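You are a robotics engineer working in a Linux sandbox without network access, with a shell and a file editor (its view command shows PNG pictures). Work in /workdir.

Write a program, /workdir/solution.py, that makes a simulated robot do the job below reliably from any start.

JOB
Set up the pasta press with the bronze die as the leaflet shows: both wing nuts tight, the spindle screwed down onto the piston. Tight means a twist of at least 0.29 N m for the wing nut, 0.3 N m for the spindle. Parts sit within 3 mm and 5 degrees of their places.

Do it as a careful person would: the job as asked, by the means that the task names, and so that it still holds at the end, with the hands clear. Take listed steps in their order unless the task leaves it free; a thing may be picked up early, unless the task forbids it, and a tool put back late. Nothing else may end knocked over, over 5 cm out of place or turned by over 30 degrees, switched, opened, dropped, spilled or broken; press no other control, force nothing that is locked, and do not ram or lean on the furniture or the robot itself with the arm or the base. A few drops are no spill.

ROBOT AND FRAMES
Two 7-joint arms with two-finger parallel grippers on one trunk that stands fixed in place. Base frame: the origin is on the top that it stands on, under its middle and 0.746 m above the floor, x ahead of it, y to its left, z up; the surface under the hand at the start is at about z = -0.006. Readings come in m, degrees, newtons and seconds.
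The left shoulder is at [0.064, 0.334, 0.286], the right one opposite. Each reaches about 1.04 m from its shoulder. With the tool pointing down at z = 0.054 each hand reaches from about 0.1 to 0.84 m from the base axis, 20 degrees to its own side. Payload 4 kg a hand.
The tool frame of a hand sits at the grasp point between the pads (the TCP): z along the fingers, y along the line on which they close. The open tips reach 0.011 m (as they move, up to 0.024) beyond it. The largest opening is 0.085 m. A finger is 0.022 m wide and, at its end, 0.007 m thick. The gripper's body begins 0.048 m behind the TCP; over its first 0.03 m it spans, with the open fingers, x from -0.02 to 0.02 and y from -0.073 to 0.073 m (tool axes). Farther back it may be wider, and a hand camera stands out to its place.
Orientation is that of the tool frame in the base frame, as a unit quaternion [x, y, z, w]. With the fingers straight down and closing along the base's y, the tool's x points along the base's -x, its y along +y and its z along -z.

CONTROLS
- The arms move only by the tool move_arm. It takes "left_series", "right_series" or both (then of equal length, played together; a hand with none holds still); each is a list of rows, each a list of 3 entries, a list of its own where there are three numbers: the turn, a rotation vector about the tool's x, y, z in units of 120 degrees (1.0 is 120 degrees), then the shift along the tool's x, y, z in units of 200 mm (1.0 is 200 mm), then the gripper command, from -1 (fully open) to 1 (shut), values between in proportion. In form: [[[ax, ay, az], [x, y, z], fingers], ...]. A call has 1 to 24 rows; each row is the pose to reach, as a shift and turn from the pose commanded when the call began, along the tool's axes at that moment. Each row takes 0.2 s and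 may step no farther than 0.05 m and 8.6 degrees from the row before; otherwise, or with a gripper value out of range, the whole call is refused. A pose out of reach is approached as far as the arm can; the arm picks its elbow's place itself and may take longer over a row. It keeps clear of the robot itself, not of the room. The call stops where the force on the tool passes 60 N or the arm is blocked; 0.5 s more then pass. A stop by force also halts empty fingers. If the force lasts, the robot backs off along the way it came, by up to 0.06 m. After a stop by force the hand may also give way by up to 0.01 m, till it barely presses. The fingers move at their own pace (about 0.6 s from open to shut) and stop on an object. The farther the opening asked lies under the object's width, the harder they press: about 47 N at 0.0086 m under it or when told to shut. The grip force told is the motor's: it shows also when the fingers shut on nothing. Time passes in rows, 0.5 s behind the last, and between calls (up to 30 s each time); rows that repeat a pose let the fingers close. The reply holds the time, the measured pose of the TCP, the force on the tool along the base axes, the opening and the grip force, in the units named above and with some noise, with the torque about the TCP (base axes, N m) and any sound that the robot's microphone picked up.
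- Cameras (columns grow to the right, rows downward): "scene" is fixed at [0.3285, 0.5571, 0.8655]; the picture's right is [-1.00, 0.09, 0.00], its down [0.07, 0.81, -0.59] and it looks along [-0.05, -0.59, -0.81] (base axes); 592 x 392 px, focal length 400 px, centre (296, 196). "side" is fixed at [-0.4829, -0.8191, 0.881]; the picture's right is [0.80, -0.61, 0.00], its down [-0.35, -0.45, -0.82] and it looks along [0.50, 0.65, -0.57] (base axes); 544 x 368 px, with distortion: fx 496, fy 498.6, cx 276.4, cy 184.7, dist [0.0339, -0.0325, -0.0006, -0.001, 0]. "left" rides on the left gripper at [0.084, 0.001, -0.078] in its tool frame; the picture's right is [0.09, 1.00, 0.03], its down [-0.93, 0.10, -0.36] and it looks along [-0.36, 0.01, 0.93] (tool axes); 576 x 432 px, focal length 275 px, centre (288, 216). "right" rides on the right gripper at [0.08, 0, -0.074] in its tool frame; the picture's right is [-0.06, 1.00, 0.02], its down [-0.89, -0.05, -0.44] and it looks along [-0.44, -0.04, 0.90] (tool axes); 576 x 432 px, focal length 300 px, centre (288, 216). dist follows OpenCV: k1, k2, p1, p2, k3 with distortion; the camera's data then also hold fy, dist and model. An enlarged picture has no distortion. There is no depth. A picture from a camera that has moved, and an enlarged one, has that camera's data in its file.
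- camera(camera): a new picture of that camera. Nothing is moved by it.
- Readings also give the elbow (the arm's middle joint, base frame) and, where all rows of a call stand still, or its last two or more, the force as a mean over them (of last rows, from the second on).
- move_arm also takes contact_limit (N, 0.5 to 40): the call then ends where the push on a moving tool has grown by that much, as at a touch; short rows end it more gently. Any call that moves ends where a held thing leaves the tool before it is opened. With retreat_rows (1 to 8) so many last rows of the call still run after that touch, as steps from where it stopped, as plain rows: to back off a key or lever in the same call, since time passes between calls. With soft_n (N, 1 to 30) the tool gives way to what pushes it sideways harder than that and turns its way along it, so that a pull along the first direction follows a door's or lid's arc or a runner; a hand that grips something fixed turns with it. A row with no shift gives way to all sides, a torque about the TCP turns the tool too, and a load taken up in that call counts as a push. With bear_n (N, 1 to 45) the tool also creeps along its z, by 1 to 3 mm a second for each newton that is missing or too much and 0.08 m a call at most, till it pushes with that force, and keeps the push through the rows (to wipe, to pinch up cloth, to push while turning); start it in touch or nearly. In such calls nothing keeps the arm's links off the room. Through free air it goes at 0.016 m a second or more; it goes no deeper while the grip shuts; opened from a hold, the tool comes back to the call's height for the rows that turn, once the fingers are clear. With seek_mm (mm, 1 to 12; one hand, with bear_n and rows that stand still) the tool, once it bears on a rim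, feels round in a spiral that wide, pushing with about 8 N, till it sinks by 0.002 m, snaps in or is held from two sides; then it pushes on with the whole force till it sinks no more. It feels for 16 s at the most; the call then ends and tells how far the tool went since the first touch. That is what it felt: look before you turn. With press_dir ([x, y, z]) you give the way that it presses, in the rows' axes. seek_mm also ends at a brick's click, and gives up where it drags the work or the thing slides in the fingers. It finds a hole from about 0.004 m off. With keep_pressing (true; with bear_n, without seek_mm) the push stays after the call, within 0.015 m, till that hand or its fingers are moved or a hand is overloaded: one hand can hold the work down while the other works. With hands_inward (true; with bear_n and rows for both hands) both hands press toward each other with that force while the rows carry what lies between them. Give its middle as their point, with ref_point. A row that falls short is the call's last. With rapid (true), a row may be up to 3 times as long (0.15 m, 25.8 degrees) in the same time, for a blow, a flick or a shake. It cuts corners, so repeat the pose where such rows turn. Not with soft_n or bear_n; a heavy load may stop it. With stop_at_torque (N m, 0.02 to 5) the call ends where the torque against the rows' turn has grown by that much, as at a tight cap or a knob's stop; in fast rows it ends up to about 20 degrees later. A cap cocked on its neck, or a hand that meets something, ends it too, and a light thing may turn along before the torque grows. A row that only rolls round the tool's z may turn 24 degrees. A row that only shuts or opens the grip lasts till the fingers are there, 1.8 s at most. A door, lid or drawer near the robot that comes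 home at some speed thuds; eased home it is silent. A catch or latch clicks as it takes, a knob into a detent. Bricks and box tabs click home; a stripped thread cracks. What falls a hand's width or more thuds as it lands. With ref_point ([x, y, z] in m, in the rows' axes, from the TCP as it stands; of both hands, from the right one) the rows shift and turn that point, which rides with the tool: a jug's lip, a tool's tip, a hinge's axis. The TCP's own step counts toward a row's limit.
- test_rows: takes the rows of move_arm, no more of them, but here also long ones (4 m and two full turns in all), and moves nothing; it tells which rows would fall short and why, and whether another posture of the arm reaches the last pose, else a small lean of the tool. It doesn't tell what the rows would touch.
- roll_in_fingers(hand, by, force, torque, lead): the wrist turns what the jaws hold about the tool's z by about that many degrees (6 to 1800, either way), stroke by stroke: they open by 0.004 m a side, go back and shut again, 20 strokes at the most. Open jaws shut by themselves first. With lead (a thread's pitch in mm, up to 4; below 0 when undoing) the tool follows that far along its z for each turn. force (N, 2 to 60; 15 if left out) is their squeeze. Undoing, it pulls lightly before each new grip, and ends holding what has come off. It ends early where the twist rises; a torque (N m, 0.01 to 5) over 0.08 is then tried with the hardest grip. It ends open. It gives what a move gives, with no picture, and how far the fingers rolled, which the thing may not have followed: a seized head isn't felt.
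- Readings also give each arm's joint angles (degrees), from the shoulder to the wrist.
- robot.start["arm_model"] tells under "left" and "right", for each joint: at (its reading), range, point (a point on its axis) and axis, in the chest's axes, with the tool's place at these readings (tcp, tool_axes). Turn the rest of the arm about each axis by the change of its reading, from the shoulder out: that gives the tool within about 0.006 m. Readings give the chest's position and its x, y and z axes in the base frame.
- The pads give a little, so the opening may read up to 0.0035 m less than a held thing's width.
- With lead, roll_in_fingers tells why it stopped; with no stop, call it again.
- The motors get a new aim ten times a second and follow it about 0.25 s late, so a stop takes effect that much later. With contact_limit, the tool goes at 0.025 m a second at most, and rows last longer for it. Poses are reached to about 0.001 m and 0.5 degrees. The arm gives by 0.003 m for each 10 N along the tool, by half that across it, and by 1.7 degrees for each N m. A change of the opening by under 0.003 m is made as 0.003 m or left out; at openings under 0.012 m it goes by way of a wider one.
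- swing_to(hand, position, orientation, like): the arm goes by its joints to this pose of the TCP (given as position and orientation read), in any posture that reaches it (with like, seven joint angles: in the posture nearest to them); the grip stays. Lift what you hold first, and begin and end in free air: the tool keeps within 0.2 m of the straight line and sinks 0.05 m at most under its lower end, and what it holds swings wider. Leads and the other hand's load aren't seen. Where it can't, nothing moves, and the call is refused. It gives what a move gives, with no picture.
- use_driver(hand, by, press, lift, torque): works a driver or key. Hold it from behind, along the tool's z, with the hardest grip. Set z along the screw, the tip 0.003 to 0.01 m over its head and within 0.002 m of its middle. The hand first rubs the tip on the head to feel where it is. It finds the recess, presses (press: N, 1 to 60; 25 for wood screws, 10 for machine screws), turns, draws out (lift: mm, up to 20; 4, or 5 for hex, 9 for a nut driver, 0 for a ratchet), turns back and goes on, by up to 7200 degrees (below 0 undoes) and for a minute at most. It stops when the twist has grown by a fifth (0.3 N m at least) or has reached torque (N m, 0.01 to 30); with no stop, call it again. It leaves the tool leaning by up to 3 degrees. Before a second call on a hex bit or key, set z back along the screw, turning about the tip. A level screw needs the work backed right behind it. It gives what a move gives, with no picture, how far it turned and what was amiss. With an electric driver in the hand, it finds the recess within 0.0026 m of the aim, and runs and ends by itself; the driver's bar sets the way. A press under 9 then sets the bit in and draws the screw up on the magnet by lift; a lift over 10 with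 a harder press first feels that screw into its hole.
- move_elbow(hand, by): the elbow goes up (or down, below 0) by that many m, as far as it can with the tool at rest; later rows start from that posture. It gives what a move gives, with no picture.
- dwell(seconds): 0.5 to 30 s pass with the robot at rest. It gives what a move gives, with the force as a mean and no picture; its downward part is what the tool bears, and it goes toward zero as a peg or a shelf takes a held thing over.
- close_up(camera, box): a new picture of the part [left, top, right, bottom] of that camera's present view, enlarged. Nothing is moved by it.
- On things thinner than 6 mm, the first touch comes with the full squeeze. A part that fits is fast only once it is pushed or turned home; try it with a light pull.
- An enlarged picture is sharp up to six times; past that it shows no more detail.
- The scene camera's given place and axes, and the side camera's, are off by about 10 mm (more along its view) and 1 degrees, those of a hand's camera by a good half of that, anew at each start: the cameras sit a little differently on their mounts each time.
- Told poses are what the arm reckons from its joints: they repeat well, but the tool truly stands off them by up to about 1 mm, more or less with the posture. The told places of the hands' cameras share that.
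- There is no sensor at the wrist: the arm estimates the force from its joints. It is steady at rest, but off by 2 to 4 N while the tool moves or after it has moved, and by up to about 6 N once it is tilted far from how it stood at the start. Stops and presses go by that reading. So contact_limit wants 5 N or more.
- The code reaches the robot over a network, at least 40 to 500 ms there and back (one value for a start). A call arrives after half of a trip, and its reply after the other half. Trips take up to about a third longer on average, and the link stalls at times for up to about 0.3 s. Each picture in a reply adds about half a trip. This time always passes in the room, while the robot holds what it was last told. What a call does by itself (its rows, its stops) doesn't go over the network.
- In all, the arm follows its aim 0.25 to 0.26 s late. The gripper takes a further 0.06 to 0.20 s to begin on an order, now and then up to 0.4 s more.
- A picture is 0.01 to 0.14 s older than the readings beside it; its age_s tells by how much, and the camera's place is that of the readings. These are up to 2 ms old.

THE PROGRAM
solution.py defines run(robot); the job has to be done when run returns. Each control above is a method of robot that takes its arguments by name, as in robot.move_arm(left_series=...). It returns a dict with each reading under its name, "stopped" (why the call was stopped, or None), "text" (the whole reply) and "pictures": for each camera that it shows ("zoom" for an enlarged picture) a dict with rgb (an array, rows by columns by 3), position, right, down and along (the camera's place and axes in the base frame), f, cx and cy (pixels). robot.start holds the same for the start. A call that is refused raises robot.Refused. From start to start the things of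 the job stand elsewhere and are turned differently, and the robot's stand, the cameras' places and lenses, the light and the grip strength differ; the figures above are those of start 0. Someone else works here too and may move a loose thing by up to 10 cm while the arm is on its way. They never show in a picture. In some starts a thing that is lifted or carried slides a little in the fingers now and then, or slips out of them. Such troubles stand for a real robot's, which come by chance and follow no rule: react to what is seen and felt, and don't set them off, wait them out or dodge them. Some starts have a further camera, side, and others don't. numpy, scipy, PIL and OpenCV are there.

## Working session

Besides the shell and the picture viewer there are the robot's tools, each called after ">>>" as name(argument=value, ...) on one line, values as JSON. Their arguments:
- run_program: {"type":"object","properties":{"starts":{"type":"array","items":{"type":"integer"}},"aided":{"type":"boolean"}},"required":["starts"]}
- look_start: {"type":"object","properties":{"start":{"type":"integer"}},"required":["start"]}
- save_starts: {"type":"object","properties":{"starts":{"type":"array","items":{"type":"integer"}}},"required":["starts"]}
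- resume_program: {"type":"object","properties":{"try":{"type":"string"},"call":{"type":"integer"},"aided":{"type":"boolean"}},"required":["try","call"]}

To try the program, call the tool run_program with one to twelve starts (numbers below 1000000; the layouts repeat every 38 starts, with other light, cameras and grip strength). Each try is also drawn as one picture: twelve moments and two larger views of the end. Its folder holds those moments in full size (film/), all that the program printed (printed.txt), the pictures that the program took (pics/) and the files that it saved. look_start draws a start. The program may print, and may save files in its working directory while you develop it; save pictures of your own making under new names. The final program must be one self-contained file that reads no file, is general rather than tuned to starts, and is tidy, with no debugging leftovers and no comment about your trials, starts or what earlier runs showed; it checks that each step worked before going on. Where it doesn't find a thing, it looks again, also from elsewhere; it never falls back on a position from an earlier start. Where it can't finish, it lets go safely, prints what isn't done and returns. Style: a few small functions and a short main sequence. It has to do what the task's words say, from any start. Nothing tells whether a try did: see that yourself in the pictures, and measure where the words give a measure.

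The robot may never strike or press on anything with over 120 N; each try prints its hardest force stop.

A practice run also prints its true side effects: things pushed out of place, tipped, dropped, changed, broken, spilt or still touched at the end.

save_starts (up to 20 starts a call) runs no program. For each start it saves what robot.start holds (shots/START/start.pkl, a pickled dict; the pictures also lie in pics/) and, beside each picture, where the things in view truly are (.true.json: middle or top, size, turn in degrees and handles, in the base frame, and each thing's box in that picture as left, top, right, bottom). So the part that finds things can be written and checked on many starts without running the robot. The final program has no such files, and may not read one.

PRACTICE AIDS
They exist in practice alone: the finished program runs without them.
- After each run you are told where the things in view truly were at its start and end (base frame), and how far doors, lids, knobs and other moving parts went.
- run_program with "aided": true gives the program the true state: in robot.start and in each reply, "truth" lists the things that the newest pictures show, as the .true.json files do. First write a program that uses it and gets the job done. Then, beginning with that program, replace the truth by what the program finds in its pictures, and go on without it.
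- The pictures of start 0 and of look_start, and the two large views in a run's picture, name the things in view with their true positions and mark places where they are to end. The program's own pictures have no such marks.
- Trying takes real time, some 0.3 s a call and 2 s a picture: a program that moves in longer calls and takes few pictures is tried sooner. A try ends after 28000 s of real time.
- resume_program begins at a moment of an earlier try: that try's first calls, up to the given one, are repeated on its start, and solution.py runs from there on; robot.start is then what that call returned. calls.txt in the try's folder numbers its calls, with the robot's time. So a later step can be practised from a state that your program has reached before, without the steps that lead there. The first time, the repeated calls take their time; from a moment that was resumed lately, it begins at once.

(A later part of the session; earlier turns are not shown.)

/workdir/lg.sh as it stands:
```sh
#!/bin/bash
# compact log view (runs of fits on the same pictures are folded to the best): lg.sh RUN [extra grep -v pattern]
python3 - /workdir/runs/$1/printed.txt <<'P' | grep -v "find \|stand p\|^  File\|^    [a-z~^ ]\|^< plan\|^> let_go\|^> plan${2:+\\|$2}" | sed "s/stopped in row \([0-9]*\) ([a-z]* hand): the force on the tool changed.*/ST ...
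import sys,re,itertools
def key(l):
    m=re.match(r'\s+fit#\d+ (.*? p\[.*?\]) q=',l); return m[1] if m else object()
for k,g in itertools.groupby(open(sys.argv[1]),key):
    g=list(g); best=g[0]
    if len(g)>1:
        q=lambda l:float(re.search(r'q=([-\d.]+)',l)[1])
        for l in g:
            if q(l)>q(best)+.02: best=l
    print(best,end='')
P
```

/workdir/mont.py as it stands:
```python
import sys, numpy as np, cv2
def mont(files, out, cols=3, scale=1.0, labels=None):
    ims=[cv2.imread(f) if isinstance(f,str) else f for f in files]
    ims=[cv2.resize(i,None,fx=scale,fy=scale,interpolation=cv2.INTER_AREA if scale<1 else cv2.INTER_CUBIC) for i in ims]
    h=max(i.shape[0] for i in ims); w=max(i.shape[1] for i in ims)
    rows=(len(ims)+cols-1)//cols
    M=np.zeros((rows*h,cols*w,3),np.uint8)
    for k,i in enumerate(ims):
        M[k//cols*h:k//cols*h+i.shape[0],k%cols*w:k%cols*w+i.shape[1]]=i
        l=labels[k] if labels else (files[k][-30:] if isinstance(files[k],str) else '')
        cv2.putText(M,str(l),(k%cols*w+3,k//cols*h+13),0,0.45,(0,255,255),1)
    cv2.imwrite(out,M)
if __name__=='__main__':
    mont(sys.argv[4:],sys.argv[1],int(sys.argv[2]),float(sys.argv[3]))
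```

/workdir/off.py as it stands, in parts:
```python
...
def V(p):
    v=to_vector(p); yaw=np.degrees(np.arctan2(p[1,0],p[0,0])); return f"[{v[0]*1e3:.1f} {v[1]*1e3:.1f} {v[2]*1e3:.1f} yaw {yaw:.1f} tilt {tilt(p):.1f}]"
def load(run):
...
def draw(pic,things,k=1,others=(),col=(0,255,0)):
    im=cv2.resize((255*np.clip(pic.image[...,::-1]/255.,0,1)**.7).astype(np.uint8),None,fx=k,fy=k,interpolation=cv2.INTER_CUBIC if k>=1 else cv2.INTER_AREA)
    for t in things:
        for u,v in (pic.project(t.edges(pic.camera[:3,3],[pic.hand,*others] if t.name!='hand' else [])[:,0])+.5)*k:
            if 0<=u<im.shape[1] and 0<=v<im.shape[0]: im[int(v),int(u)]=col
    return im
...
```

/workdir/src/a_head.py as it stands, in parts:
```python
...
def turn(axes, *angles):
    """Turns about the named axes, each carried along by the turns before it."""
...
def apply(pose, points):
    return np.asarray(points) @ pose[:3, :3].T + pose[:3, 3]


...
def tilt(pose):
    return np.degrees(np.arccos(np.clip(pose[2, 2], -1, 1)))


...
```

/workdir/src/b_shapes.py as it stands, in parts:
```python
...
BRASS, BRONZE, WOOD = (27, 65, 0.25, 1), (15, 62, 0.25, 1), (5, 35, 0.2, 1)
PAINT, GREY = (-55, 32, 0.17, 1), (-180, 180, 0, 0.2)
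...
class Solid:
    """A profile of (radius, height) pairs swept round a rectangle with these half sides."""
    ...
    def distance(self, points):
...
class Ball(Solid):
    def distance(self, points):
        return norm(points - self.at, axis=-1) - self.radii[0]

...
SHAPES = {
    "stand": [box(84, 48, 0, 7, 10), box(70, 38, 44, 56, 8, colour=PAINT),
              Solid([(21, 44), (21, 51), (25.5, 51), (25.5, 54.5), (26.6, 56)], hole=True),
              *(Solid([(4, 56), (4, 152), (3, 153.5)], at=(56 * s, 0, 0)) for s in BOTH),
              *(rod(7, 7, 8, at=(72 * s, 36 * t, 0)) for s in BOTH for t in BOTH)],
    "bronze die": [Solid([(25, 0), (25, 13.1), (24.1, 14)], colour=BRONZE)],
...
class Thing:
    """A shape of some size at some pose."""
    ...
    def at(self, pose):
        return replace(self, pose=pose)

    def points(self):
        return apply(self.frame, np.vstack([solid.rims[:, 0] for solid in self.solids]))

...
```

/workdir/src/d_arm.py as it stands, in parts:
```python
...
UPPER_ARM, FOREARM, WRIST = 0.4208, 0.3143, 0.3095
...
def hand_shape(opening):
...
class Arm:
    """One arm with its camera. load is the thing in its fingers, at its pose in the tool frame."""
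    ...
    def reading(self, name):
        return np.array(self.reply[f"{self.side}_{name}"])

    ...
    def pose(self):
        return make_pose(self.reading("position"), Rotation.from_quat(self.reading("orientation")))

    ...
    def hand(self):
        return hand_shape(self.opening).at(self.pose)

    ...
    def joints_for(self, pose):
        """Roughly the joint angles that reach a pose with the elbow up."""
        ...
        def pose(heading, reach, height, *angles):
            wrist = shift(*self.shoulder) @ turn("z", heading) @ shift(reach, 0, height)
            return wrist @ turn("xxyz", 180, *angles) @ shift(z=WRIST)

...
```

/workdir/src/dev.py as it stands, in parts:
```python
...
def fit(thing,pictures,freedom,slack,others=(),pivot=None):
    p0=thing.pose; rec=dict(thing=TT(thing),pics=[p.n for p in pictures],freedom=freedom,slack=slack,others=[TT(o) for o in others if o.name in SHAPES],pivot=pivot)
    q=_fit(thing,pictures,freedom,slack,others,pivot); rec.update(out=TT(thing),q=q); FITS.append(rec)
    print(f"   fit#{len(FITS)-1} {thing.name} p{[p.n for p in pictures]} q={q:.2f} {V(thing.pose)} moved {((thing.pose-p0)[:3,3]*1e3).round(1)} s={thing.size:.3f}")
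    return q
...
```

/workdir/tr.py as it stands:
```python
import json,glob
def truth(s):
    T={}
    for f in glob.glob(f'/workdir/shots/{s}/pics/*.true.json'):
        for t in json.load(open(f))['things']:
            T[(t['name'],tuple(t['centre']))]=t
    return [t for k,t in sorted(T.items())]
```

```bash
cd /workdir && ls runs/030_start5 runs/030_start5/film runs/030_start5/pics; grep -h SHORT runs/030_start9/printed.txt | head -2; cat off.py; tail -5 runs/030_start9/calls.txt | cut -c1-300
```

```text
runs/030_start5:
calls.txt
film
film.png
log.pkl
pics
printed.txt
solution.py

runs/030_start5/film:
00_0s.png
01_7s.png
02_13s.png
03_19s.png
04_27s.png
05_32s.png
06_32s.png
07_41s.png
08_48s.png
09_56s.png
10_62s.png
11_67s.png

runs/030_start5/pics:
000_left.json
000_left.png
000_right.json
000_right.png
000_scene.json
000_scene.png
000_side.json
000_side.png
011_zoom.json
011_zoom.png
014_zoom.json
014_zoom.png
019_zoom.json
019_zoom.png
023_zoom.json
023_zoom.png
025_zoom.json
025_zoom.png
033_zoom.json
033_zoom.png
   SHORT c12 left want [213.8 -315.0 49.6 yaw 130.6 tilt 148.3] is [211.4 -310.6 56.8 yaw 131.9 tilt 148.3] q[ 81.  53. -13.  83.  61.  42.  92.] model[ 89.  52.   0.  83.   0.  36. 133.] F[ 1.3 -1.5 -0.8] | ''
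   SHORT c13 left want [213.8 -315.0 49.6 yaw 130.6 tilt 148.3] is [211.5 -310.6 57.2 yaw 131.7 tilt 148.2] q[ 81.  53. -13.  83.  61.  42.  92.] model[ 89.  52.   0.  83.   0.  36. 133.] F[ 1.1 -1.4 -0.8] | ''
"""offline helpers: load a run's log.pkl as Pictures"""
import glob, pickle, types, time, sys
exec(''.join(open(p).read() for p in sorted(glob.glob('/workdir/src/[a-w]_*.py'))))
from tr import truth
from mont import mont
np.set_printoptions(suppress=True,precision=4,linewidth=200)
def V(p):
    v=to_vector(p); yaw=np.degrees(np.arctan2(p[1,0],p[0,0])); return f"[{v[0]*1e3:.1f} {v[1]*1e3:.1f} {v[2]*1e3:.1f} yaw {yaw:.1f} tilt {tilt(p):.1f}]"
def load(run):
    global D
    D=pickle.load(open(f'/workdir/runs/{run}/log.pkl','rb'))
    robot=types.SimpleNamespace(start=D['start'])
    arms={s:Arm(robot,s) for s in('left','right')}; P=[]
    for d in D['pics']:
        a=arms[d['side']]; a.reply=d['reply']; d['rgb']=cv2.imdecode(d['jpg'],1); a.camera_error=d['err']
        P.append(Picture(d,a))
    load.fits=D.get('fits'); load.robot=robot; load.D=D
    return arms,P
def draw(pic,things,k=1,others=(),col=(0,255,0)):
    im=cv2.resize((255*np.clip(pic.image[...,::-1]/255.,0,1)**.7).astype(np.uint8),None,fx=k,fy=k,interpolation=cv2.INTER_CUBIC if k>=1 else cv2.INTER_AREA)
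    for t in things:
        for u,v in (pic.project(t.edges(pic.camera[:3,3],[pic.hand,*others] if t.name!='hand' else [])[:,0])+.5)*k:
            if 0<=u<im.shape[1] and 0<=v<im.shape[0]: im[int(v),int(u)]=col
    return im
def show(run,ks,cols=3,k=.8):
    arms,P=load(run); ims=[]; L=[]
    for i in ks:
        f=load.fits[i]; ims.append(draw(P[f['pics'][-1]],[Thing(*f['out'])],k,[Thing(*o) for o in f['others']])); L.append(f"#{i} {f['q']:.2f}")
    mont(ims,'v/a.png',cols,1,L)
if __name__=='__main__':
    show(sys.argv[1],[int(x) for x in sys.argv[2:]],*((2,1.2) if len(sys.argv)<5 else (3,.8) if len(sys.argv)<12 else (4,.6)))
14 32.6 s move_arm
15 33.7 s move_arm
16 34.9 s move_arm
17 35.7 s move_arm
18 36.5 s move_arm
```

```bash
cd /workdir && python3 off.py 030_start5 0 15 32 47 60 79
```

```text
(no output)
```

View /workdir/v/a.png

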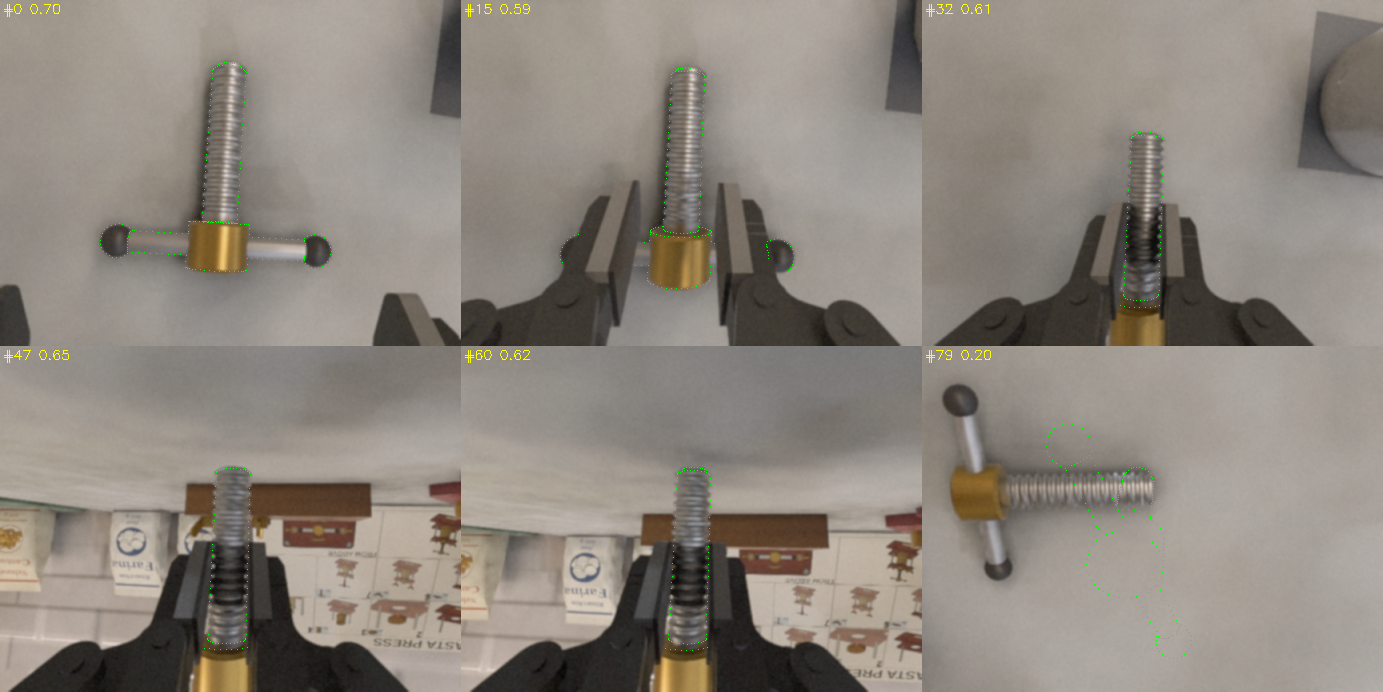

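View /workdir/runs/030_start9/film.png

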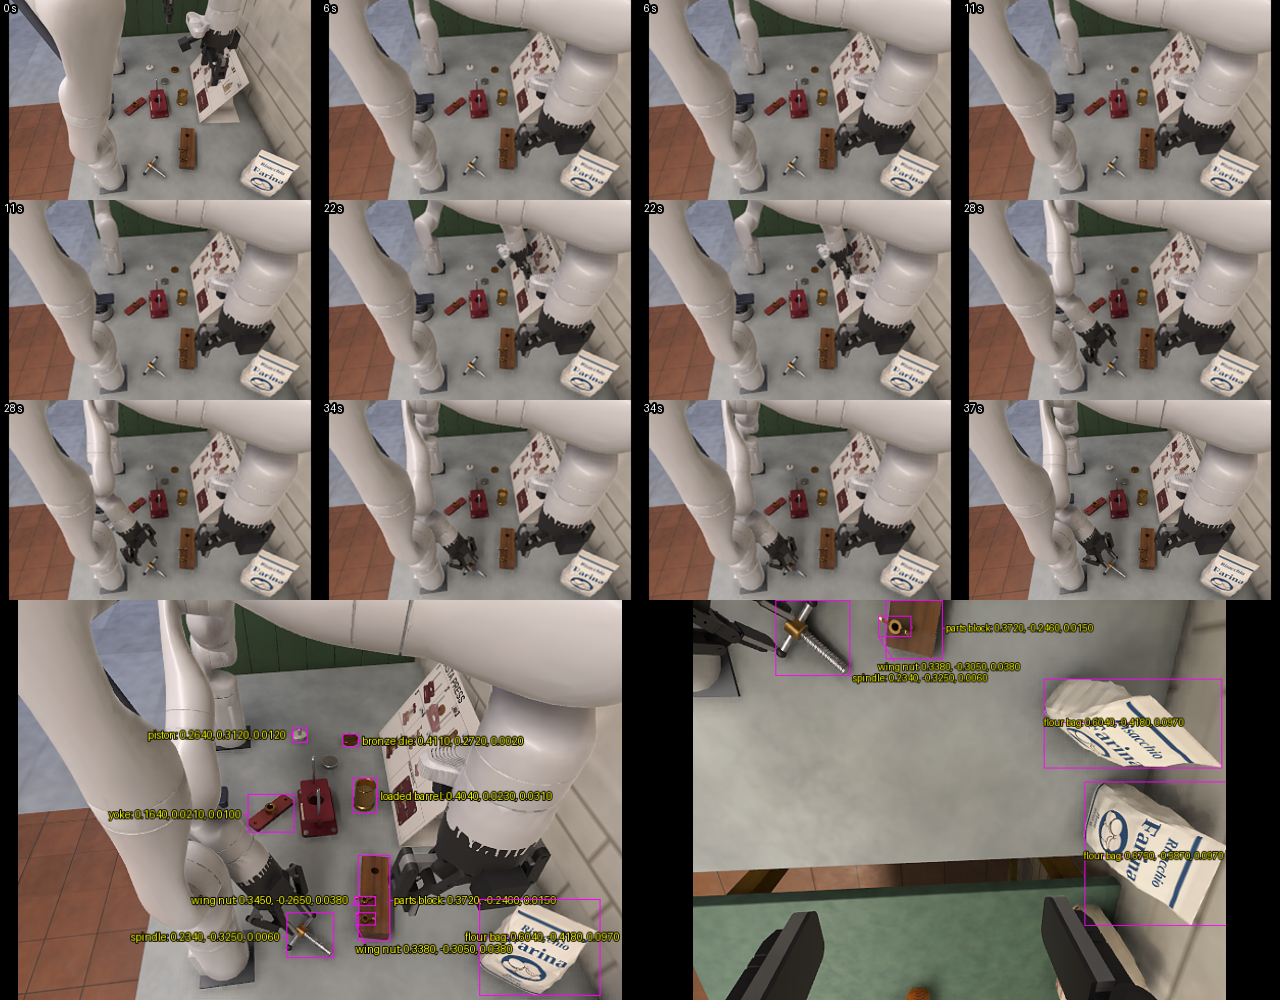

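```bash
cd /workdir; python3 - <<'P'
from tr import truth
import numpy as np
for s in list(range(20)):
    T=truth(s); b=[t for t in T if t['name']=='parts block'][0]; k=b['size'][0]/.19
    out=[f"{s} k={k:.3f}"]
    for n in ('spindle','wing nut','yoke'):
        t=[t for t in T if t['name']==n]
        if t: out.append(f"{n} {(np.array(t[0]['size'])*1e3/k).round(1)} tilt {t[0]['tilt']}")
    print(*out)
P
./lg.sh 029_start4 | tail -32; ./lg.sh 029_start6 | tail -18
```

```text
0 k=0.953 spindle [97.6 26.2 90.3] tilt 86 wing nut [42.  16.8 23.1] tilt 0 yoke [136.5  44.1  30.4] tilt 0
1 k=1.021 spindle [97.9 26.4 90.1] tilt 0 wing nut [42.1 16.6 22.5] tilt 0 yoke [136.1  44.1  30.4] tilt 0
2 k=1.005 spindle [97.5 25.9 89.5] tilt 86 wing nut [41.8 16.9 22.9] tilt 0 yoke [135.3  43.8  29.8] tilt 0
3 k=0.937 spindle [98.2 25.6 90.7] tilt 86 wing nut [41.6 17.1 23.5] tilt 0 yoke [136.6  43.8  29.9] tilt 0
4 k=1.011 spindle [98.  25.7 90.1] tilt 0 wing nut [41.6 16.8 22.8] tilt 0 yoke [135.6  43.5  29.7] tilt 0
5 k=0.979 spindle [98.1 25.5 89.9] tilt 86 wing nut [41.9 17.4 23.5] tilt 0 yoke [135.9  43.9  29.6] tilt 0
6 k=1.021 spindle [97.9 26.4 90.1] tilt 0 wing nut [42.1 16.6 22.5] tilt 0 yoke [136.1  44.1  30.4] tilt 0
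7 k=0.942 spindle [97.7 25.5 90.2] tilt 86 wing nut [42.5 17.  23.4] tilt 0 yoke [135.9  43.5  29.7] tilt 0
8 k=1.026 spindle [97.4 26.3 89.6] tilt 86 wing nut [41.9 16.6 23.4] tilt 0 yoke [135.4  43.8  30.2] tilt 0
9 k=0.932 spindle [97.7 25.8 90.2] tilt 86 wing nut [41.9 17.2 22.5] tilt 0 yoke [135.3  44.   30.1] tilt 0
10 k=0.974 spindle [98.6 25.7 90.4] tilt 86 wing nut [42.1 17.5 22.6] tilt 0 yoke [136.6  44.2  29.8] tilt 0
11 k=0.995 spindle [98.5 26.1 90.5] tilt 86 wing nut [42.2 17.1 23.1] tilt 0 yoke [136.7  44.2  30.2] tilt 0
12 k=0.937 spindle [98.2 25.6 89.7] tilt 86 wing nut [41.6 17.1 23.5] tilt 0 yoke [135.6  43.8  29.9] tilt 0
13 k=0.953 spindle [97.6 26.2 90.3] tilt 86 wing nut [42.  16.8 23.1] tilt 0 yoke [136.5  44.1  30.4] tilt 0
14 k=0.947 spindle [98.2 26.4 89.7] tilt 86 wing nut [42.2 16.9 23.2] tilt 0 yoke [136.2  44.3  29.6] tilt 0
15 k=0.974 spindle [97.6 25.7 89.4] tilt 86 wing nut [42.1 17.5 22.6] tilt 0 yoke [135.6  44.2  29.8] tilt 0
16 k=0.947 spindle [98.2 26.4 89.7] tilt 86 wing nut [42.2 16.9 23.2] tilt 0 yoke [136.2  44.3  29.6] tilt 0
17 k=1.011 spindle [98.  25.7 90.1] tilt 86 wing nut [41.6 16.8 22.8] tilt 0 yoke [135.6  43.5  29.7] tilt 0
18 k=0.953 spindle [98.7 26.2 90.3] tilt 86 wing nut [42.  16.8 23.1] tilt 0 yoke [136.5  44.1  30.4] tilt 0
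19 k=0.953 spindle [97.6 26.2 90.3] tilt 86 wing nut [42.  16.8 23.1] tilt 0 yoke [136.5  44.1  30.4] tilt 0
Trouble: the spindle is not on its thread
> recover c833 t1855 r2033 
> tighten c833 t1855 r2033 6
> run_down c833 t1855 r2033 6
> gauge c833 t1855 r2033 spindle[280.5 98.3 142.3 y-67.7 t0.0]
 fit#823 yoke p[139, 140] q=0.82 [280.3 98.2 129.0 y86.9 t0.1] moved [-0.2 -0.1 0. ]
 fit#832 spindle p[139, 140] q=0.54 [280.6 98.4 141.4 y-39.2 t0.0] moved [ 0.1 0.1 -0.9]
Trouble: the spindle is not on its thread
> recover c841 t1873 r2048 
> tighten c841 t1873 r2048 6
> run_down c841 t1873 r2048 6
> gauge c841 t1873 r2048 spindle[280.5 98.3 142.3 y-67.7 t0.0]
 fit#833 yoke p[141, 142] q=0.83 [280.4 98.5 129.1 y86.9 t0.1] moved [0.1 0.2 0.1]
 fit#842 spindle p[141, 142] q=0.54 [280.7 98.5 141.6 y-39.1 t0.0] moved [ 0.1 0.2 -0.7]
Trouble: the spindle is not on its thread
> recover c849 t1891 r2063 
> tighten c849 t1891 r2063 6
> run_down c849 t1891 r2063 6
> gauge c849 t1891 r2063 spindle[280.5 98.3 142.3 y-67.7 t0.0]
 fit#843 yoke p[143, 144] q=0.82 [280.5 98.3 129.0 y86.9 t0.0] moved [ 0.1 -0.2 -0. ]
 fit#852 spindle p[143, 144] q=0.54 [280.7 98.4 141.4 y-38.8 t0.0] moved [ 0.2 0.1 -0.9]
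Trouble: the spindle is not on its thread
> recover c857 t1909 r2077 
Not done: tighten the spindle
BUILT bronze die [-0.6 0.1 50.8] 1.0
BUILT barrel [-1.3 0.1 56.1] 0.2
BUILT piston [ 0.5 0.5 98.1] 3.3
BUILT yoke [ -0.9 0.6 131.2] 0.0
BUILT wing nut [ 55.3 0.8 143.4] 0.0
BUILT wing nut [-56.6 0.3 143.6] 0.0
BUILT spindle [ -0.8 0.6 144.4] 0.0
END c859 t1921 r2084
Trouble: the spindle is not on its thread
> recover c762 t1725 r1934 
> tighten c762 t1725 r1934 6
> run_down c762 t1725 r1934 6
> gauge c762 t1725 r1934 spindle[237.4 75.7 146.7 y130.3 t0.0]
 fit#758 yoke p[125, 126] q=0.79 [237.2 75.7 134.6 y-87.2 t0.3] moved [-0.1 -0.1 -0.2]
 fit#766 spindle p[125, 126] q=0.49 [237.2 75.5 146.4 y146.8 t0.0] moved [-0.2 -0.2 -0.3]
Trouble: the spindle is not on its thread
> recover c770 t1742 r1946 
Not done: tighten the spindle
BUILT bronze die [ 0. -0.4 51.5] 0.2
BUILT barrel [ 0.3 -0.1 56.1] 0.0
BUILT piston [ -0.2 0.5 108.2] 0.4
BUILT yoke [ -0.4 0.4 132.4] 0.3
BUILT wing nut [ 55.6 0.3 145. ] 0.0
BUILT wing nut [-56.2 0.2 144.4] 0.0
BUILT spindle [ -0.4 0.2 144.2] 0.0
END c773 t1752 r1952
```

```bash
cd /workdir && ./lg.sh 029_start4 | sed -n '/install.*spindle/,$p' | head -60; python3 - <<'P'
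from off import *
ims=[]
for run,i in (('029_start4',832),('029_start6',766)):
    arms,P=load(run); f=load.fits[i]
    for p in f['pics']: ims.append(draw(P[p],[Thing(*f['out'])],1.2,[Thing(*o) for o in f['others']]))
mont(ims,'v/a.png',2,1,None)
P
```

```text
> install c666 t1468 r1636 spindle
> pick c670 t1482 r1646 spindle[335.2 -80.9 -3.2 y116.0 t0.0] grasp right w26 [0.0 -0.0 95.5 y-0.0 t180.0]
 fit#672 spindle p[115] q=0.84 [334.4 -80.5 -3.8 y116.0 t0.0] moved [-0.8 0.4 -0.6]
 fit#677 spindle p[116] q=0.87 [334.2 -80.8 -4.0 y116.0 t0.0] moved [-0.1 -0.3 -0.2]
 c675 t1492 r cl [334.9 -81.1 90.9 y115.9 t179.7] F[0.3, 1.4, 1.2] T[-0.15, 0.02, 0.13] w38.4 g0.0 
 fit#682 spindle p[117] q=0.80 [336.8 -82.9 35.4 y115.9 t1.3] moved [ 1.7 -1.6 -0.8]
> seat c678 t1496 r1658 [281.2 99.1 161.1 y-168.0 t0.0]
 fit#697 spindle p[118] q=0.82 [282.2 99.3 183.3 y-165.7 t0.2] moved [ 0. 0.5 -2.2]
 fit#712 spindle p[119] q=0.83 [283.2 99.0 165.0 y-168.1 t0.4] moved [ 1.1 0.2 -0.6]
 c687 t1513 r cl [282.0 98.8 254.5 y-170.7 t178.7] F[2.5, -1.3, 4.5] T[-0.08, 0.13, 0.08] w26.0 g28.0 
 c688 t1519 r b0.4} [280.2 98.6 252.5 y-1.3 t178.7] F[-2.9, -2.4, 4.1] T[-0.18, 0.16, 0.18] w26.0 g27.6 
 c689 t1521 r b0.4} [280.9 99.7 251.6 y-72.3 t178.8] F[-3.0, -0.5, 2.6] T[0.17, -0.05, 0.19] w26.0 g28.3 
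 c690 t1524 r cl [281.0 99.7 251.6 y-72.5 t178.7] F[-3.1, -1.2, -1.6] T[0.28, -0.1, 0.19] w26.0 g28.5 STOP7
< seat True
< let_go spindle[280.4 99.9 152.7 y-69.9 t0.2]
 fit#728 spindle p[121, 122] q=0.87 [283.0 99.5 154.4 y-69.5 t1.4] moved [ 2.6 -0.4 1.8]
> tighten c699 t1539 r1718 6
> run_down c699 t1539 r1718 6
> gauge c699 t1539 r1718 spindle[283.0 99.5 154.4 y-69.5 t1.4]
 fit#743 yoke p[123, 124] q=0.83 [280.3 98.4 128.9 y86.9 t0.1] moved [-0.2 0.6 -0.3]
 fit#748 spindle p[123, 124] q=0.87 [282.2 99.0 154.2 y-69.5 t1.4] moved [-0.7 -0.4 -0.2]
< gauge 0.01325
> wind c709 t1564 r1735 spindle[282.2 99.0 154.2 y-69.5 t1.4] 826.84825 15 0.40000
 c711 t1574 l cl [281.9 99.0 250.2 y-69.4 t179.7] F[-1.9, 0.0, 0.2] T[0.07, -0.26, -0.02] w38.9 g0.1 
 c713 t1580 l b0.4} [281.2 98.6 248.9 y178.9 t179.8] F[-4.1, 0.5, 4.5] T[-0.01, -0.05, 0.02] w26.0 g27.0 
 c719 t1592 l cl [282.3 99.7 248.0 y-1.4 t179.6] F[-1.3, 0.2, 1.9] T[0.01, -0.28, 0.04] w34.4 g0.1 
 c721 t1598 l b0.4} [279.4 98.4 246.3 y179.4 t179.7] F[-8.8, -2.9, 3.6] T[0.23, 0.07, -0.14] w26.0 g27.3 
 c726 t1609 l cl [282.6 99.8 245.8 y0.1 t179.9] F[-1.8, 0.1, 0.5] T[0.0, -0.26, -0.12] w34.4 g0.0 
 c728 t1616 l b0.4} [279.4 98.2 244.2 y178.9 t179.6] F[-7.7, -4.0, 1.3] T[0.14, 0.1, -0.13] w26.0 g27.4 
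 c734 t1627 l cl [282.8 99.4 244.6 y-1.1 t179.7] F[-1.4, 0.1, -0.4] T[-0.06, -0.14, -0.17] w34.4 g0.0 
 c736 t1635 l b0.4} [279.8 98.1 243.0 y179.7 t179.7] F[-10.0, -0.4, 4.6] T[-0.04, -0.2, 0.01] w26.0 g27.7 
 c741 t1645 l cl [282.7 99.5 242.1 y0.7 t179.8] F[-1.4, -0.2, -0.1] T[0.11, -0.33, 0.04] w34.4 g0.0 
 c743 t1652 l b0.4} [279.5 98.1 240.3 y-176.4 t179.7] F[-7.3, -2.9, 5.8] T[0.18, -0.1, -0.08] w26.0 g27.7 
< wind False
> gauge c746 t1656 r1843 spindle[282.2 99.0 145.0 y-176.4 t0.0]
 fit#753 yoke p[125, 126] q=0.81 [280.7 98.4 127.9 y86.9 t0.2] moved [ 0.3 -0. -1. ]
 fit#758 spindle p[125, 126] q=0.81 [280.8 98.7 143.5 y-177.9 t0.0] moved [-1.5 -0.3 -1.5]
< gauge 0.00350
> wind c754 t1673 r1857 spindle[280.8 98.7 143.5 y-177.9 t0.0] 224.68092 15 0.40000
 c757 t1686 l cl [281.0 98.9 238.6 y2.1 t179.9] F[-1.0, 0.0, 0.8] T[0.11, -0.2, -0.16] w38.1 g0.1 
 c759 t1694 l b0.4} [280.8 98.5 236.9 y178.6 t179.8] F[-2.4, -0.6, 2.9] T[0.0, -0.22, 0.04] w26.0 g30.1 
 c763 t1703 l cl [280.9 98.8 236.6 y-1.6 t179.8] F[-0.9, -0.6, 1.4] T[0.14, -0.19, 0.0] w34.4 g0.0 
 c765 t1707 l b0.4} [281.9 97.4 236.1 y-42.1 t179.7] F[-1.3, -3.6, 5.1] T[-0.22, -0.22, 0.34] w25.5 g27.1 
< wind False
> gauge c768 t1711 r1898 spindle[280.8 98.7 141.0 y-42.1 t0.0]
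 fit#763 yoke p[127, 128] q=0.81 [280.7 98.1 128.2 y86.9 t0.1] moved [-0. -0.3 0.3]
 fit#769 spindle p[127, 128] q=0.75 [281.2 98.0 143.0 y-29.0 t0.0] moved [ 0.5 -0.7 2. ]
< gauge 0.00271
> wind c775 t1722 r1908 spindle[281.2 98.0 143.0 y-29.0 t0.0] 153.71540 15 0.40000
 c777 t1734 l cl [281.0 98.8 238.4 y-29.3 t179.8] F[-2.1, 0.0, 1.0] T[0.04, -0.31, 0.03] w38.9 g0.1 
 c779 t1737 l b0.4} [282.1 97.3 238.3 y-45.5 t179.6] F[-1.9, 0.0, -0.3] T[0.08, -0.18, -0.23] w26.0 g29.2 TORQ3
 c780 t1738 l s0.4} [282.2 97.1 238.3 y-45.8 t179.6] F[-1.6, 0.3, 0.0] T[-0.03, -0.29, -0.39] w26.0 g29.2 TORQ3
< wind True
> gauge c782 t1741 r1926 spindle[281.2 98.0 142.9 y-45.6 t0.0]
 fit#773 yoke p[129, 130] q=0.82 [280.6 98.2 128.2 y86.9 t0.1] moved [-0.1 0.1 0. ]
 fit#779 spindle p[129, 130] q=0.81 [280.9 98.2 142.7 y-31.2 t0.0] moved [-0.4 0.2 -0.2]
< gauge 0.00233
> wind c789 t1753 r1936 spindle[280.9 98.2 142.7 y-31.2 t0.0] 119.47913 15 0.40000
 c791 t1764 l cl [280.9 98.3 237.9 y-31.1 t179.6] F[-1.0, 0.4, -0.6] T[-0.05, -0.22, -0.05] w38.9 g0.1 
 c793 t1767 l b0.4} [281.6 97.7 237.8 y-45.0 t179.9] F[-1.4, 0.3, 0.8] T[0.13, -0.31, -0.15] w26.0 g27.1 TORQ3
```

View /workdir/v/a.png

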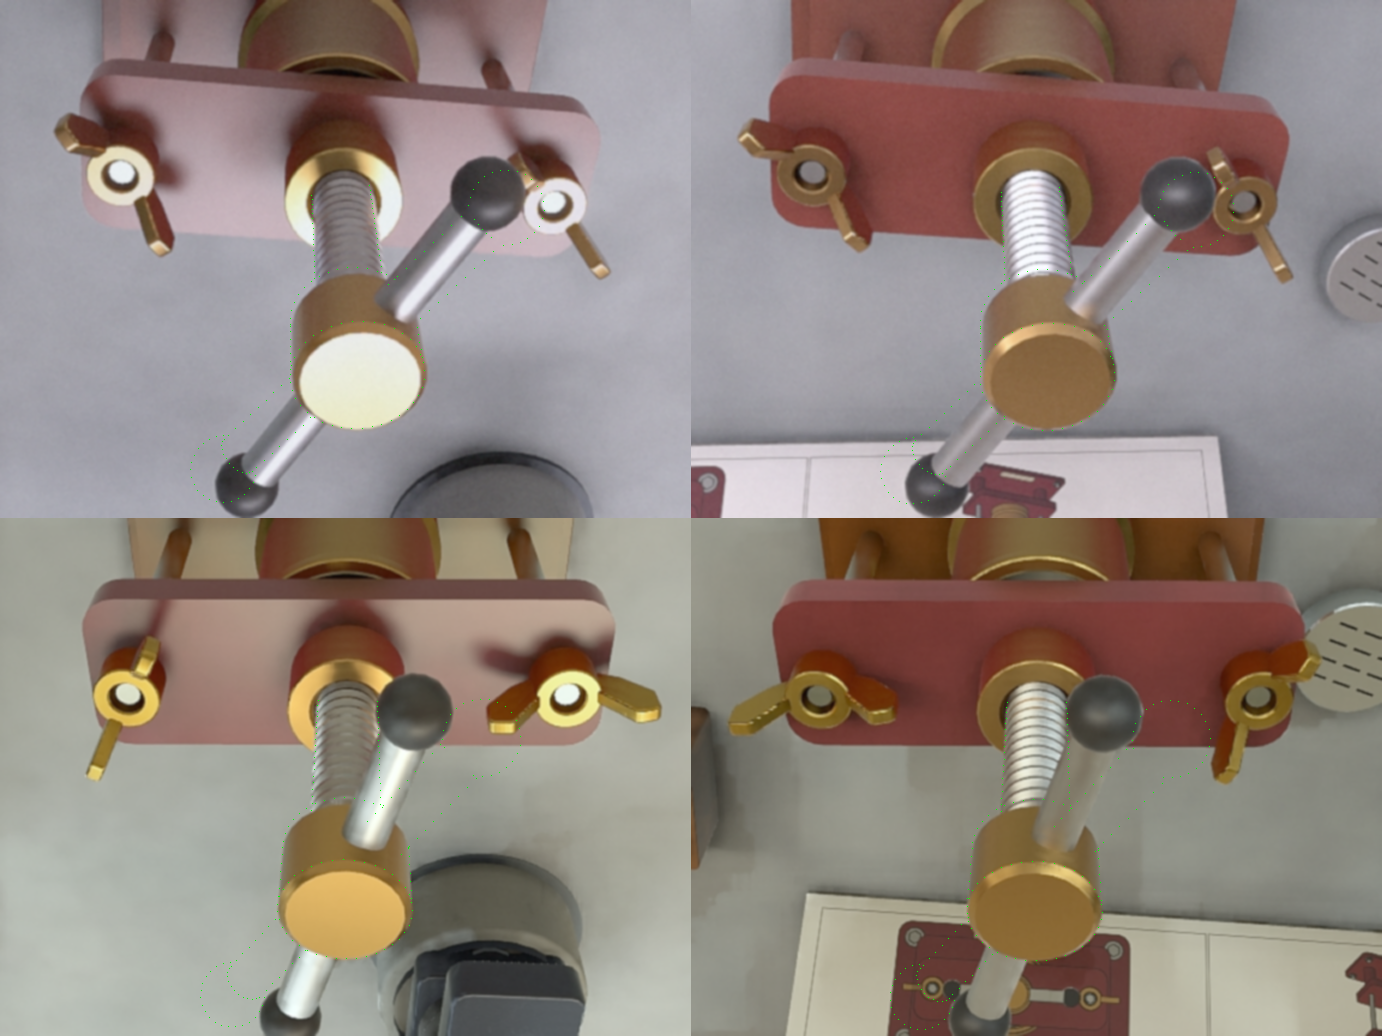

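```bash
cd /workdir; python3 - <<'P'
from off import *
arms,P=load('030_start9')
a=arms['left']
d=load.D
# blocked poses: rebuild orientation from the picture's pose
R=P[0].hand.pose
for pos in ([211.4,-310.6,56.8],[201.8,-303.3,76.7],R[:3,3]*1e3):
    p=R.copy(); p[:3,3]=np.array(pos)/1e3
    h=hand_shape(.026).at(p); pts=h.points(); dd=Thing('trunk').distance(pts); k=dd.argmin()
    print(V(p),dd.min(),pts[k],apply(inv(p),pts[k]), 'wrist',apply(p,[0,0,-WRIST]))
print(P[0].arm.reply['right_elbow'],P[0].arm.reply['right_joint angles'],P[0].arm.reply['left_elbow'])
P
./lg.sh 029_start12 | sed -n '/install.*spindle/,$p' | head -24;  ./lg.sh 029_start5 | sed -n '/install.*spindle/,$p' | head -24
```

```text
[211.4 -310.6 56.8 yaw 137.9 tilt 149.3] 0.010760854024649 [ 0.1191 -0.3159  0.1342] [ 0.0162 -0.0654 -0.1   ] wrist [ 0.0931 -0.2057  0.3229]
[201.8 -303.3 76.7 yaw 137.9 tilt 149.3] 0.003923393651704011 [ 0.1095 -0.3086  0.1541] [ 0.0162 -0.0654 -0.1   ] wrist [ 0.0835 -0.1984  0.3428]
[200.3 -290.9 92.5 yaw 137.9 tilt 149.3] 0.008694368379576944 [ 0.108  -0.2962  0.1699] [ 0.0162 -0.0654 -0.1   ] wrist [ 0.082  -0.186   0.3586]
[0.084, -0.3462, 0.7059] [-23.3, 3.9, -3.0, 89.1, 0.1, 87.1, 110.3] [0.1241, 0.0351, 0.5789]
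> install c577 t1222 r1405 spindle
> pick c578 t1222 r1411 spindle[458.4 -374.5 -0.8 y-162.0 t85.5] grasp right w14 [0.0 19.2 48.8 y-90.0 t125.0]
 fit#633 spindle p[107] q=0.77 [454.9 -377.6 -3.2 y-164.5 t84.8] moved [-2.9 -3. -0.4]
 fit#647 spindle p[108] q=0.81 [454.3 -377.3 -3.4 y-164.8 t84.5] moved [-0.6 0.2 -0.2]
 c583 t1238 r cl [444.9 -331.2 20.2 y109.6 t149.4] F[0.9, -1.7, 0.5] T[0.18, 0.12, -0.17] w25.7 g0.0 
 fit#662 spindle p[109] q=0.87 [453.1 -377.5 38.8 y-165.6 t85.9] moved [-1.1 -0.6 1.9]
> put_down c586 t1241 r1430 [300.0 150.0 -7.7 y105.0 t0.0]
Trouble: the right arm stopped: out of reach
> recover c587 t1248 r1436 
> put_down c587 t1248 r1438 [349.6 178.6 -0.8 y-60.0 t85.5]
 fit#677 spindle p[110] q=0.80 [350.1 178.3 23.1 y-60.0 t84.9] moved [-0.1 0.2 -1. ]
 fit#692 spindle p[111] q=0.80 [350.4 178.8 3.3 y-59.9 t85.1] moved [-0.3 0.4 -0.7]
 c594 t1262 r cl [310.1 155.4 20.5 y-149.5 t150.1] F[2.6, 0.8, 1.3] T[-0.42, 0.32, 0.08] w14.4 g38.1 STOP9
< let_go spindle[350.3 179.3 -2.6 y-59.9 t85.1]
Trouble: the right arm stopped: out of reach
> recover c598 t1273 r1461 
Trouble: the right arm stopped: out of reach
> recover c599 t1274 r1462 
Trouble: the right arm stopped: out of reach
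> recover c600 t1275 r1462 
Trouble: the right arm stopped: out of reach
> recover c601 t1276 r1463 
Trouble: the right arm stopped: out of reach
> recover c602 t1278 r1464 
> install c608 t1257 r1458 spindle
> pick c609 t1257 r1463 spindle[211.9 -286.0 6.8 y-174.0 t85.5] grasp left w15 [0.0 19.1 50.8 y90.0 t125.0]
 fit#629 spindle p[106] q=0.68 [211.3 -288.3 6.1 y-174.9 t84.3] moved [-0.6 -2.4 -0.7]
 fit#644 spindle p[107] q=0.58 [211.0 -287.7 5.2 y-174.9 t83.4] moved [-0.3 0.6 -0.9]
 c615 t1274 l cl [207.1 -237.7 30.4 y-83.1 t147.2] F[-1.4, -0.2, -1.8] T[0.06, -0.22, 0.27] w27.2 g0.0 
 fit#659 spindle p[108] q=0.59 [210.4 -288.3 48.0 y-175.1 t87.3] moved [-0.2 -0.5 -2.4]
> put_down c618 t1277 r1482 [230.0 -190.0 -0.6 y75.0 t0.0]
 fit#675 spindle p[109] q=0.58 [225.9 -189.0 24.7 y75.3 t5.2] moved [-0.6 0.2 0.8]
Trouble: the left arm fell short
> recover c624 t1289 r1497 
> put_down c624 t1289 r1497 [230.0 -190.0 -0.6 y0.0 t0.0]
 c626 t1302 l {} [236.5 -175.4 93.7 y66.2 t122.9] F[3.4, 7.9, -20.1] T[-1.31, 0.42, 0.34] w15.2 g77.2 stopped in row 24 (left hand): the force on the tool passed its limi
Trouble: the left arm stopped: stopped in row 24 (left hand): the force on the tool passed its limit at 93 N (the readings are from after the stop); the commanded pose is
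> recover c626 t1302 r1510 
> put_down c626 t1302 r1510 [230.0 -190.0 -0.6 y0.0 t0.0]
 c627 t1305 l {} [234.9 -181.4 95.7 y63.4 t120.9] F[-1.6, -0.6, -1.8] T[0.17, -0.24, 0.14] w15.2 g77.3 stopped in row 12 (left hand): the force on the tool passed its lim
Trouble: the left arm stopped: stopped in row 12 (left hand): the force on the tool passed its limit at 121 N (the readings are from after the stop); the commanded pose i
> recover c627 t1305 r1514 
> put_down c627 t1305 r1514 [230.0 -190.0 -0.6 y0.0 t0.0]
 c628 t1308 l {} [215.2 -186.5 113.3 y69.2 t114.1] F[2.8, 1.6, -12.9] T[-0.51, 0.21, 0.07] w15.2 g77.3 stopped in row 12 (left hand): the force on the tool passed its lim
Trouble: the left arm stopped: stopped in row 12 (left hand): the force on the tool passed its limit at 123 N (the readings are from after the stop); the commanded pose i
> recover c628 t1308 r1518 
> put_down c628 t1308 r1518 [230.0 -190.0 -0.6 y0.0 t0.0]
 c629 t1311 l {} [238.7 -176.7 98.7 y62.2 t121.5] F[1.2, 5.4, -13.7] T[-0.68, 0.03, 0.31] w15.2 g77.2 stopped in row 11 (left hand): the force on the tool passed its limi
```

```bash
cd /workdir && for d in runs/02[4-9]*; do python3 - $d <<'P'
import sys,re
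L=open(sys.argv[1]+'/printed.txt').read().split('\n'); pick=''
for i,l in enumerate(L):
    if l.startswith('> pick'): pick=l
    if 'left the tool' in l and not l.startswith('Trouble') and 'SHORT' not in l:
        nxt=[m for m in L[i:] if m.startswith('> pick')][:1]
        f=lambda s:re.sub(r' r\d+|> pick | grasp.*','',s)
        print(sys.argv[1][5:],f(pick),'|',re.sub(r' F\[.*stopped in',' ',l).strip()[:75],'|',f(nxt[0]) if nxt else '')
P
done | sed 's/ yaw / y/g; s/ tilt / t/g; s/(left hand.*|/|/; s/(right h.*|/|/'
```

```text
028_start1 c114 t198  bronze die[402.1 -176.9 -0.1 y-7.0 t0.0] | c123 t212 r {} [381.1 -149.5 179.7 y24.7 t179.3]  row 6 | c130 t224  bronze die[402.0 -177.7 -0.8 y0.8 t0.0]
028_start5 c643 t1238  spindle[331.1 48.1 157.2 y-78.6 t1.4] | c650 t1250 l {} [329.0 48.5 290.5 y-78.8 t178.6]  row 5 | 
029_start0 c129 t258  barrel[405.0 305.3 -6.1 y0.0 t0.0] | c138 t276 l {} [405.9 305.1 232.1 y-0.3 t180.0]  row 4 | c146 t290  barrel[408.0 304.7 -5.8 y10.1 t0.0]
029_start0 c146 t290  barrel[408.0 304.7 -5.8 y10.1 t0.0] | c153 t307 l {} [407.4 305.4 107.3 y14.7 t179.8]  row 5 | c161 t321  barrel[404.3 309.2 -5.4 y9.9 t0.0]
029_start0 c377 t846  wing nut[242.4 -283.8 27.1 y11.4 t0.0] | c387 t872 l {} [254.3 -32.4 211.0 y47.5 t179.8]  row 22 | c400 t904  wing nut[254.2 -48.6 -5.8 y126.4 t0.0]
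029_start1 c188 t346  yoke[45.9 -135.5 -0.0 y172.0 t0.0] | c195 t361 l {} [46.0 -136.3 76.2 y-96.8 t179.9]  row 5 | c203 t373  yoke[45.9 -137.2 -1.5 y172.6 t0.0]
029_start1 c362 t708  wing nut[266.9 -447.2 34.7 y130.1 t0.0] | c372 t733 r {} [419.2 91.5 149.7 y67.6 t176.1]  row 6 | c382 t757  wing nut[439.8 52.5 -0.3 y156.5 t0.0]
029_start10 c183 t320  piston[479.5 273.6 -2.4 y0.0 t0.0] | c194 t345 l {} [363.2 137.5 189.3 y-29.1 t179.1]  row 10 | c201 t357  piston[406.2 166.7 -2.9 y3.4 t0.0]
029_start4 c185 t363  piston[71.2 197.1 -3.2 y0.0 t0.0] | c193 t386 r {} [74.1 199.4 82.7 y29.3 t179.9]  row 5 | c204 t408  piston[73.2 198.4 -3.8 y9.6 t0.0]
029_start4 c240 t484  yoke[89.2 -140.9 -3.2 y88.0 t0.0] | c247 t501 l {} [90.3 -141.5 63.1 y-91.9 t179.8]  row 5 | c255 t513  yoke[95.2 -141.0 -2.7 y94.6 t0.0]
029_start7 c128 t210  barrel[165.0 327.5 -6.4 y0.0 t0.0] | c136 t235 r {} [169.1 324.3 108.3 y-41.8 t165.1]  row 5 | c155 t267  barrel[181.9 339.5 -6.0 y8.2 t0.0]
```

```bash
cd /workdir && python3 - <<'P'
from off import *
for run in ('030_start9','030_start5','030_start12','029_start12'):
    D=pickle.load(open(f'runs/{run}/log.pkl','rb')); robot=types.SimpleNamespace(start=D['start']); arms={s:Arm(robot,s) for s in('left','right')}
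    for d in (D['pics'][::2] if run<'030' and 0 else D['pics'][2:26:2] if run<'030' else D['pics'][::2]):
        a=arms[d['side']]; a.reply=d['reply']; q=a.joints_for(a.pose); h=-a.sign*q[0]
        rel=turn('yz',-q[1]-q[3],-h)@a.pose@turn('z',180)
        e=Rotation.from_matrix(rel[:3,:3]).as_euler('ZYZ',degrees=True)
        print(d['side'][0],a.reading('joint angles').round(),q.round(),e.round())
P
```

```text
l [ 79.  46. -14.  90.  60.  37.  88.] [ 88.  45.   0.  91.   0.  30. 130.] [47. 30. 96.]
l [ 62.  34. -12. 116.   2.   0.  11.] [ 71.  33.   0. 116.   0.   6.  15.] [-87.   6.  98.]
l [ 63.  42. -12. 106.   3.   6.  11.] [ 72.  41.   0. 106.   0.   9.  15.] [-53.   9.  64.]
l [ 99.  52.  -0. 101.  71.  53.  34.] [ 99.  52.   0. 101.   0.  53.  92.] [71. 53. 34.]
r [ 27.  33.  -4. 120.  48.  46.  38.] [ 30.  33.   0. 120.   0.  44.  79.] [-46.  44. -39.]
r [ 20.  41.  -4. 113.  44.  49.  49.] [ 23.  40.   0. 113.   0.  47.  88.] [-41.  47. -51.]
l [ 44.  49. -27.  40.   2. 104. 116.] [ 53.  46.   0.  40.   0. 105. 125.] [-16. 105. 124.]
l [65. 37. -8. 64.  5. 80. 48.] [69. 37.  0. 64.  0. 80. 51.] [-0. 80. 51.]
l [ 89.  24.  15.  85.   9.  58. -49.] [ 79.  24.   0.  85.   0.  60. -50.] [ 17.  60. -56.]
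l [  81.   39.   36.   66.  -22.   82. -128.] [  64.   36.    0.   65.    0.   79. -144.] [  -0.   79. -143.]
r [ 25. -13. -50. 123.  12.  67.  81.] [ 88.  -8.   0. 125.   0.  71.  73.] [-20.  71. -64.]
r [ 26.  29. -16.  79.   9.  93.   2.] [36. 28.  0. 80.  0. 92.  9.] [-3. 92. -8.]
r [  9.   1. -16. 119.   1.  60. -41.] [ 25.   1.   0. 119.   0.  60. -40.] [-0. 60. 40.]
r [  8.  -7.  22. 107.  -8. 102. 153.] [-17.  -6.   0. 106.   0. 102. 155.] [  10.  102. -157.]
r [  12.    5.   48.   92.   -2.   88. -154.] [ -31.    5.    0.   91.    0.   88. -159.] [ -2.  88. 159.]
l [ 48.  27. -10.  67. -16. 100. 122.] [ 53.  26.   0.  67.   0. 101. 124.] [-20. 101. 125.]
l [ 20.  15.   2.  80. -12.  96. 132.] [ 19.  15.   0.  80.   0.  95. 131.] [-11.  95. 132.]
r [ -10.   -5.    4.  121.    5.   73. -158.] [ -14.   -5.    0.  121.    0.   73. -155.] [ -4.  73. 157.]
```

```bash
cd /workdir && export OMP_NUM_THREADS=1; cat > t_sp.py <<'P'
from off import *
import off
old=SHAPES['spindle']; oy=SHAPES['yoke']
def sp(c,r=7.5,t=5.5,tz=2): return [Solid([(t,0),(r,tz),(r,70)],colour=GREY),Solid([(13-c,70),(13,70+c),(13,90-c),(13-c,90)],colour=BRASS),*old[2:]]
variants={'old':old,'c1.5':sp(1.5),'c1':sp(1),'top':[old[0],Solid([(13,70),(13,88.5),(11.5,90)],colour=BRASS),*old[2:]],'r7.2':sp(1.5,7.2)}
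for run,ks in (('030_start5',[0,15]),('030_start12',[0,15]),('029_start4',[672,677,748,758,779])):
    arms,P=load(run)
    for k in ks:
        f=load.fits[k]; out=[]
        for n,v in variants.items():
            t=Thing(*f['out'],solids=v); q=fit(t,[P[i] for i in f['pics']],f['freedom'],.002,[Thing(*o) for o in f['others']],f['pivot'])
            out.append(f"{n} {q:.2f} z{t.pose[2,3]*1e3:.1f} t{tilt(t.pose):.1f}")
        print(run,k,f"s{t.size:.3f}",' | '.join(out))
arms,P=load('030_start5'); f=load.fits[0]
t=Thing(*f['out'],solids=variants['c1.5']); fit(t,[P[0]],f['freedom'],.002)
a=draw(P[0],[t],3)[180:1080,330:1300]
arms,P=load('030_start12'); f=load.fits[0]
t=Thing(*f['out'],solids=variants['c1.5']); fit(t,[P[0]],f['freedom'],.002)
b=draw(P[0],[t],3)[180:1080,330:1300]
cv2.imwrite('v/a.png',cv2.resize(np.hstack([a,b]),None,fx=.75,fy=.75,interpolation=cv2.INTER_AREA))
P
python3 t_sp.py
```

```text
030_start5 0 s0.985 old 0.70 z6.6 t84.4 | c1.5 0.69 z7.3 t85.2 | c1 0.70 z7.3 t85.2 | top 0.71 z7.6 t85.5 | r7.2 0.68 z7.6 t85.3
030_start5 15 s0.985 old 0.58 z5.4 t83.3 | c1.5 0.64 z7.1 t84.9 | c1 0.63 z6.9 t84.8 | top 0.61 z6.2 t83.9 | r7.2 0.63 z7.2 t85.0
030_start12 0 s0.931 old 0.78 z-2.2 t85.8 | c1.5 0.80 z-1.7 t85.9 | c1 0.80 z-1.8 t86.1 | top 0.80 z-1.9 t85.9 | r7.2 0.80 z-1.8 t85.9
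030_start12 15 s0.931 old 0.81 z-3.4 t84.6 | c1.5 0.82 z-1.8 t85.8 | c1 0.82 z-2.0 t85.8 | top 0.82 z-2.1 t85.7 | r7.2 0.83 z-1.5 t86.1
029_start4 672 s1.008 old 0.84 z-4.1 t0.0 | c1.5 0.86 z-3.7 t0.0 | c1 0.85 z-3.9 t0.0 | top 0.85 z-3.7 t0.0 | r7.2 0.85 z-3.7 t0.0
029_start4 677 s1.008 old 0.87 z-4.1 t0.0 | c1.5 0.88 z-3.5 t0.0 | c1 0.87 z-3.9 t0.0 | top 0.88 z-3.5 t0.0 | r7.2 0.88 z-3.5 t0.0
029_start4 748 s1.008 old 0.87 z154.2 t1.4 | c1.5 0.89 z154.2 t1.4 | c1 0.88 z154.2 t1.4 | top 0.89 z154.3 t1.4 | r7.2 0.90 z154.2 t1.4
029_start4 758 s1.008 old 0.82 z143.5 t0.0 | c1.5 0.84 z144.4 t0.0 | c1 0.85 z144.2 t0.0 | top 0.83 z144.4 t0.0 | r7.2 0.84 z144.4 t0.0
029_start4 779 s1.008 old 0.80 z142.7 t0.0 | c1.5 0.82 z142.6 t0.0 | c1 0.85 z142.6 t0.0 | top 0.80 z142.7 t0.0 | r7.2 0.82 z142.6 t0.0
```

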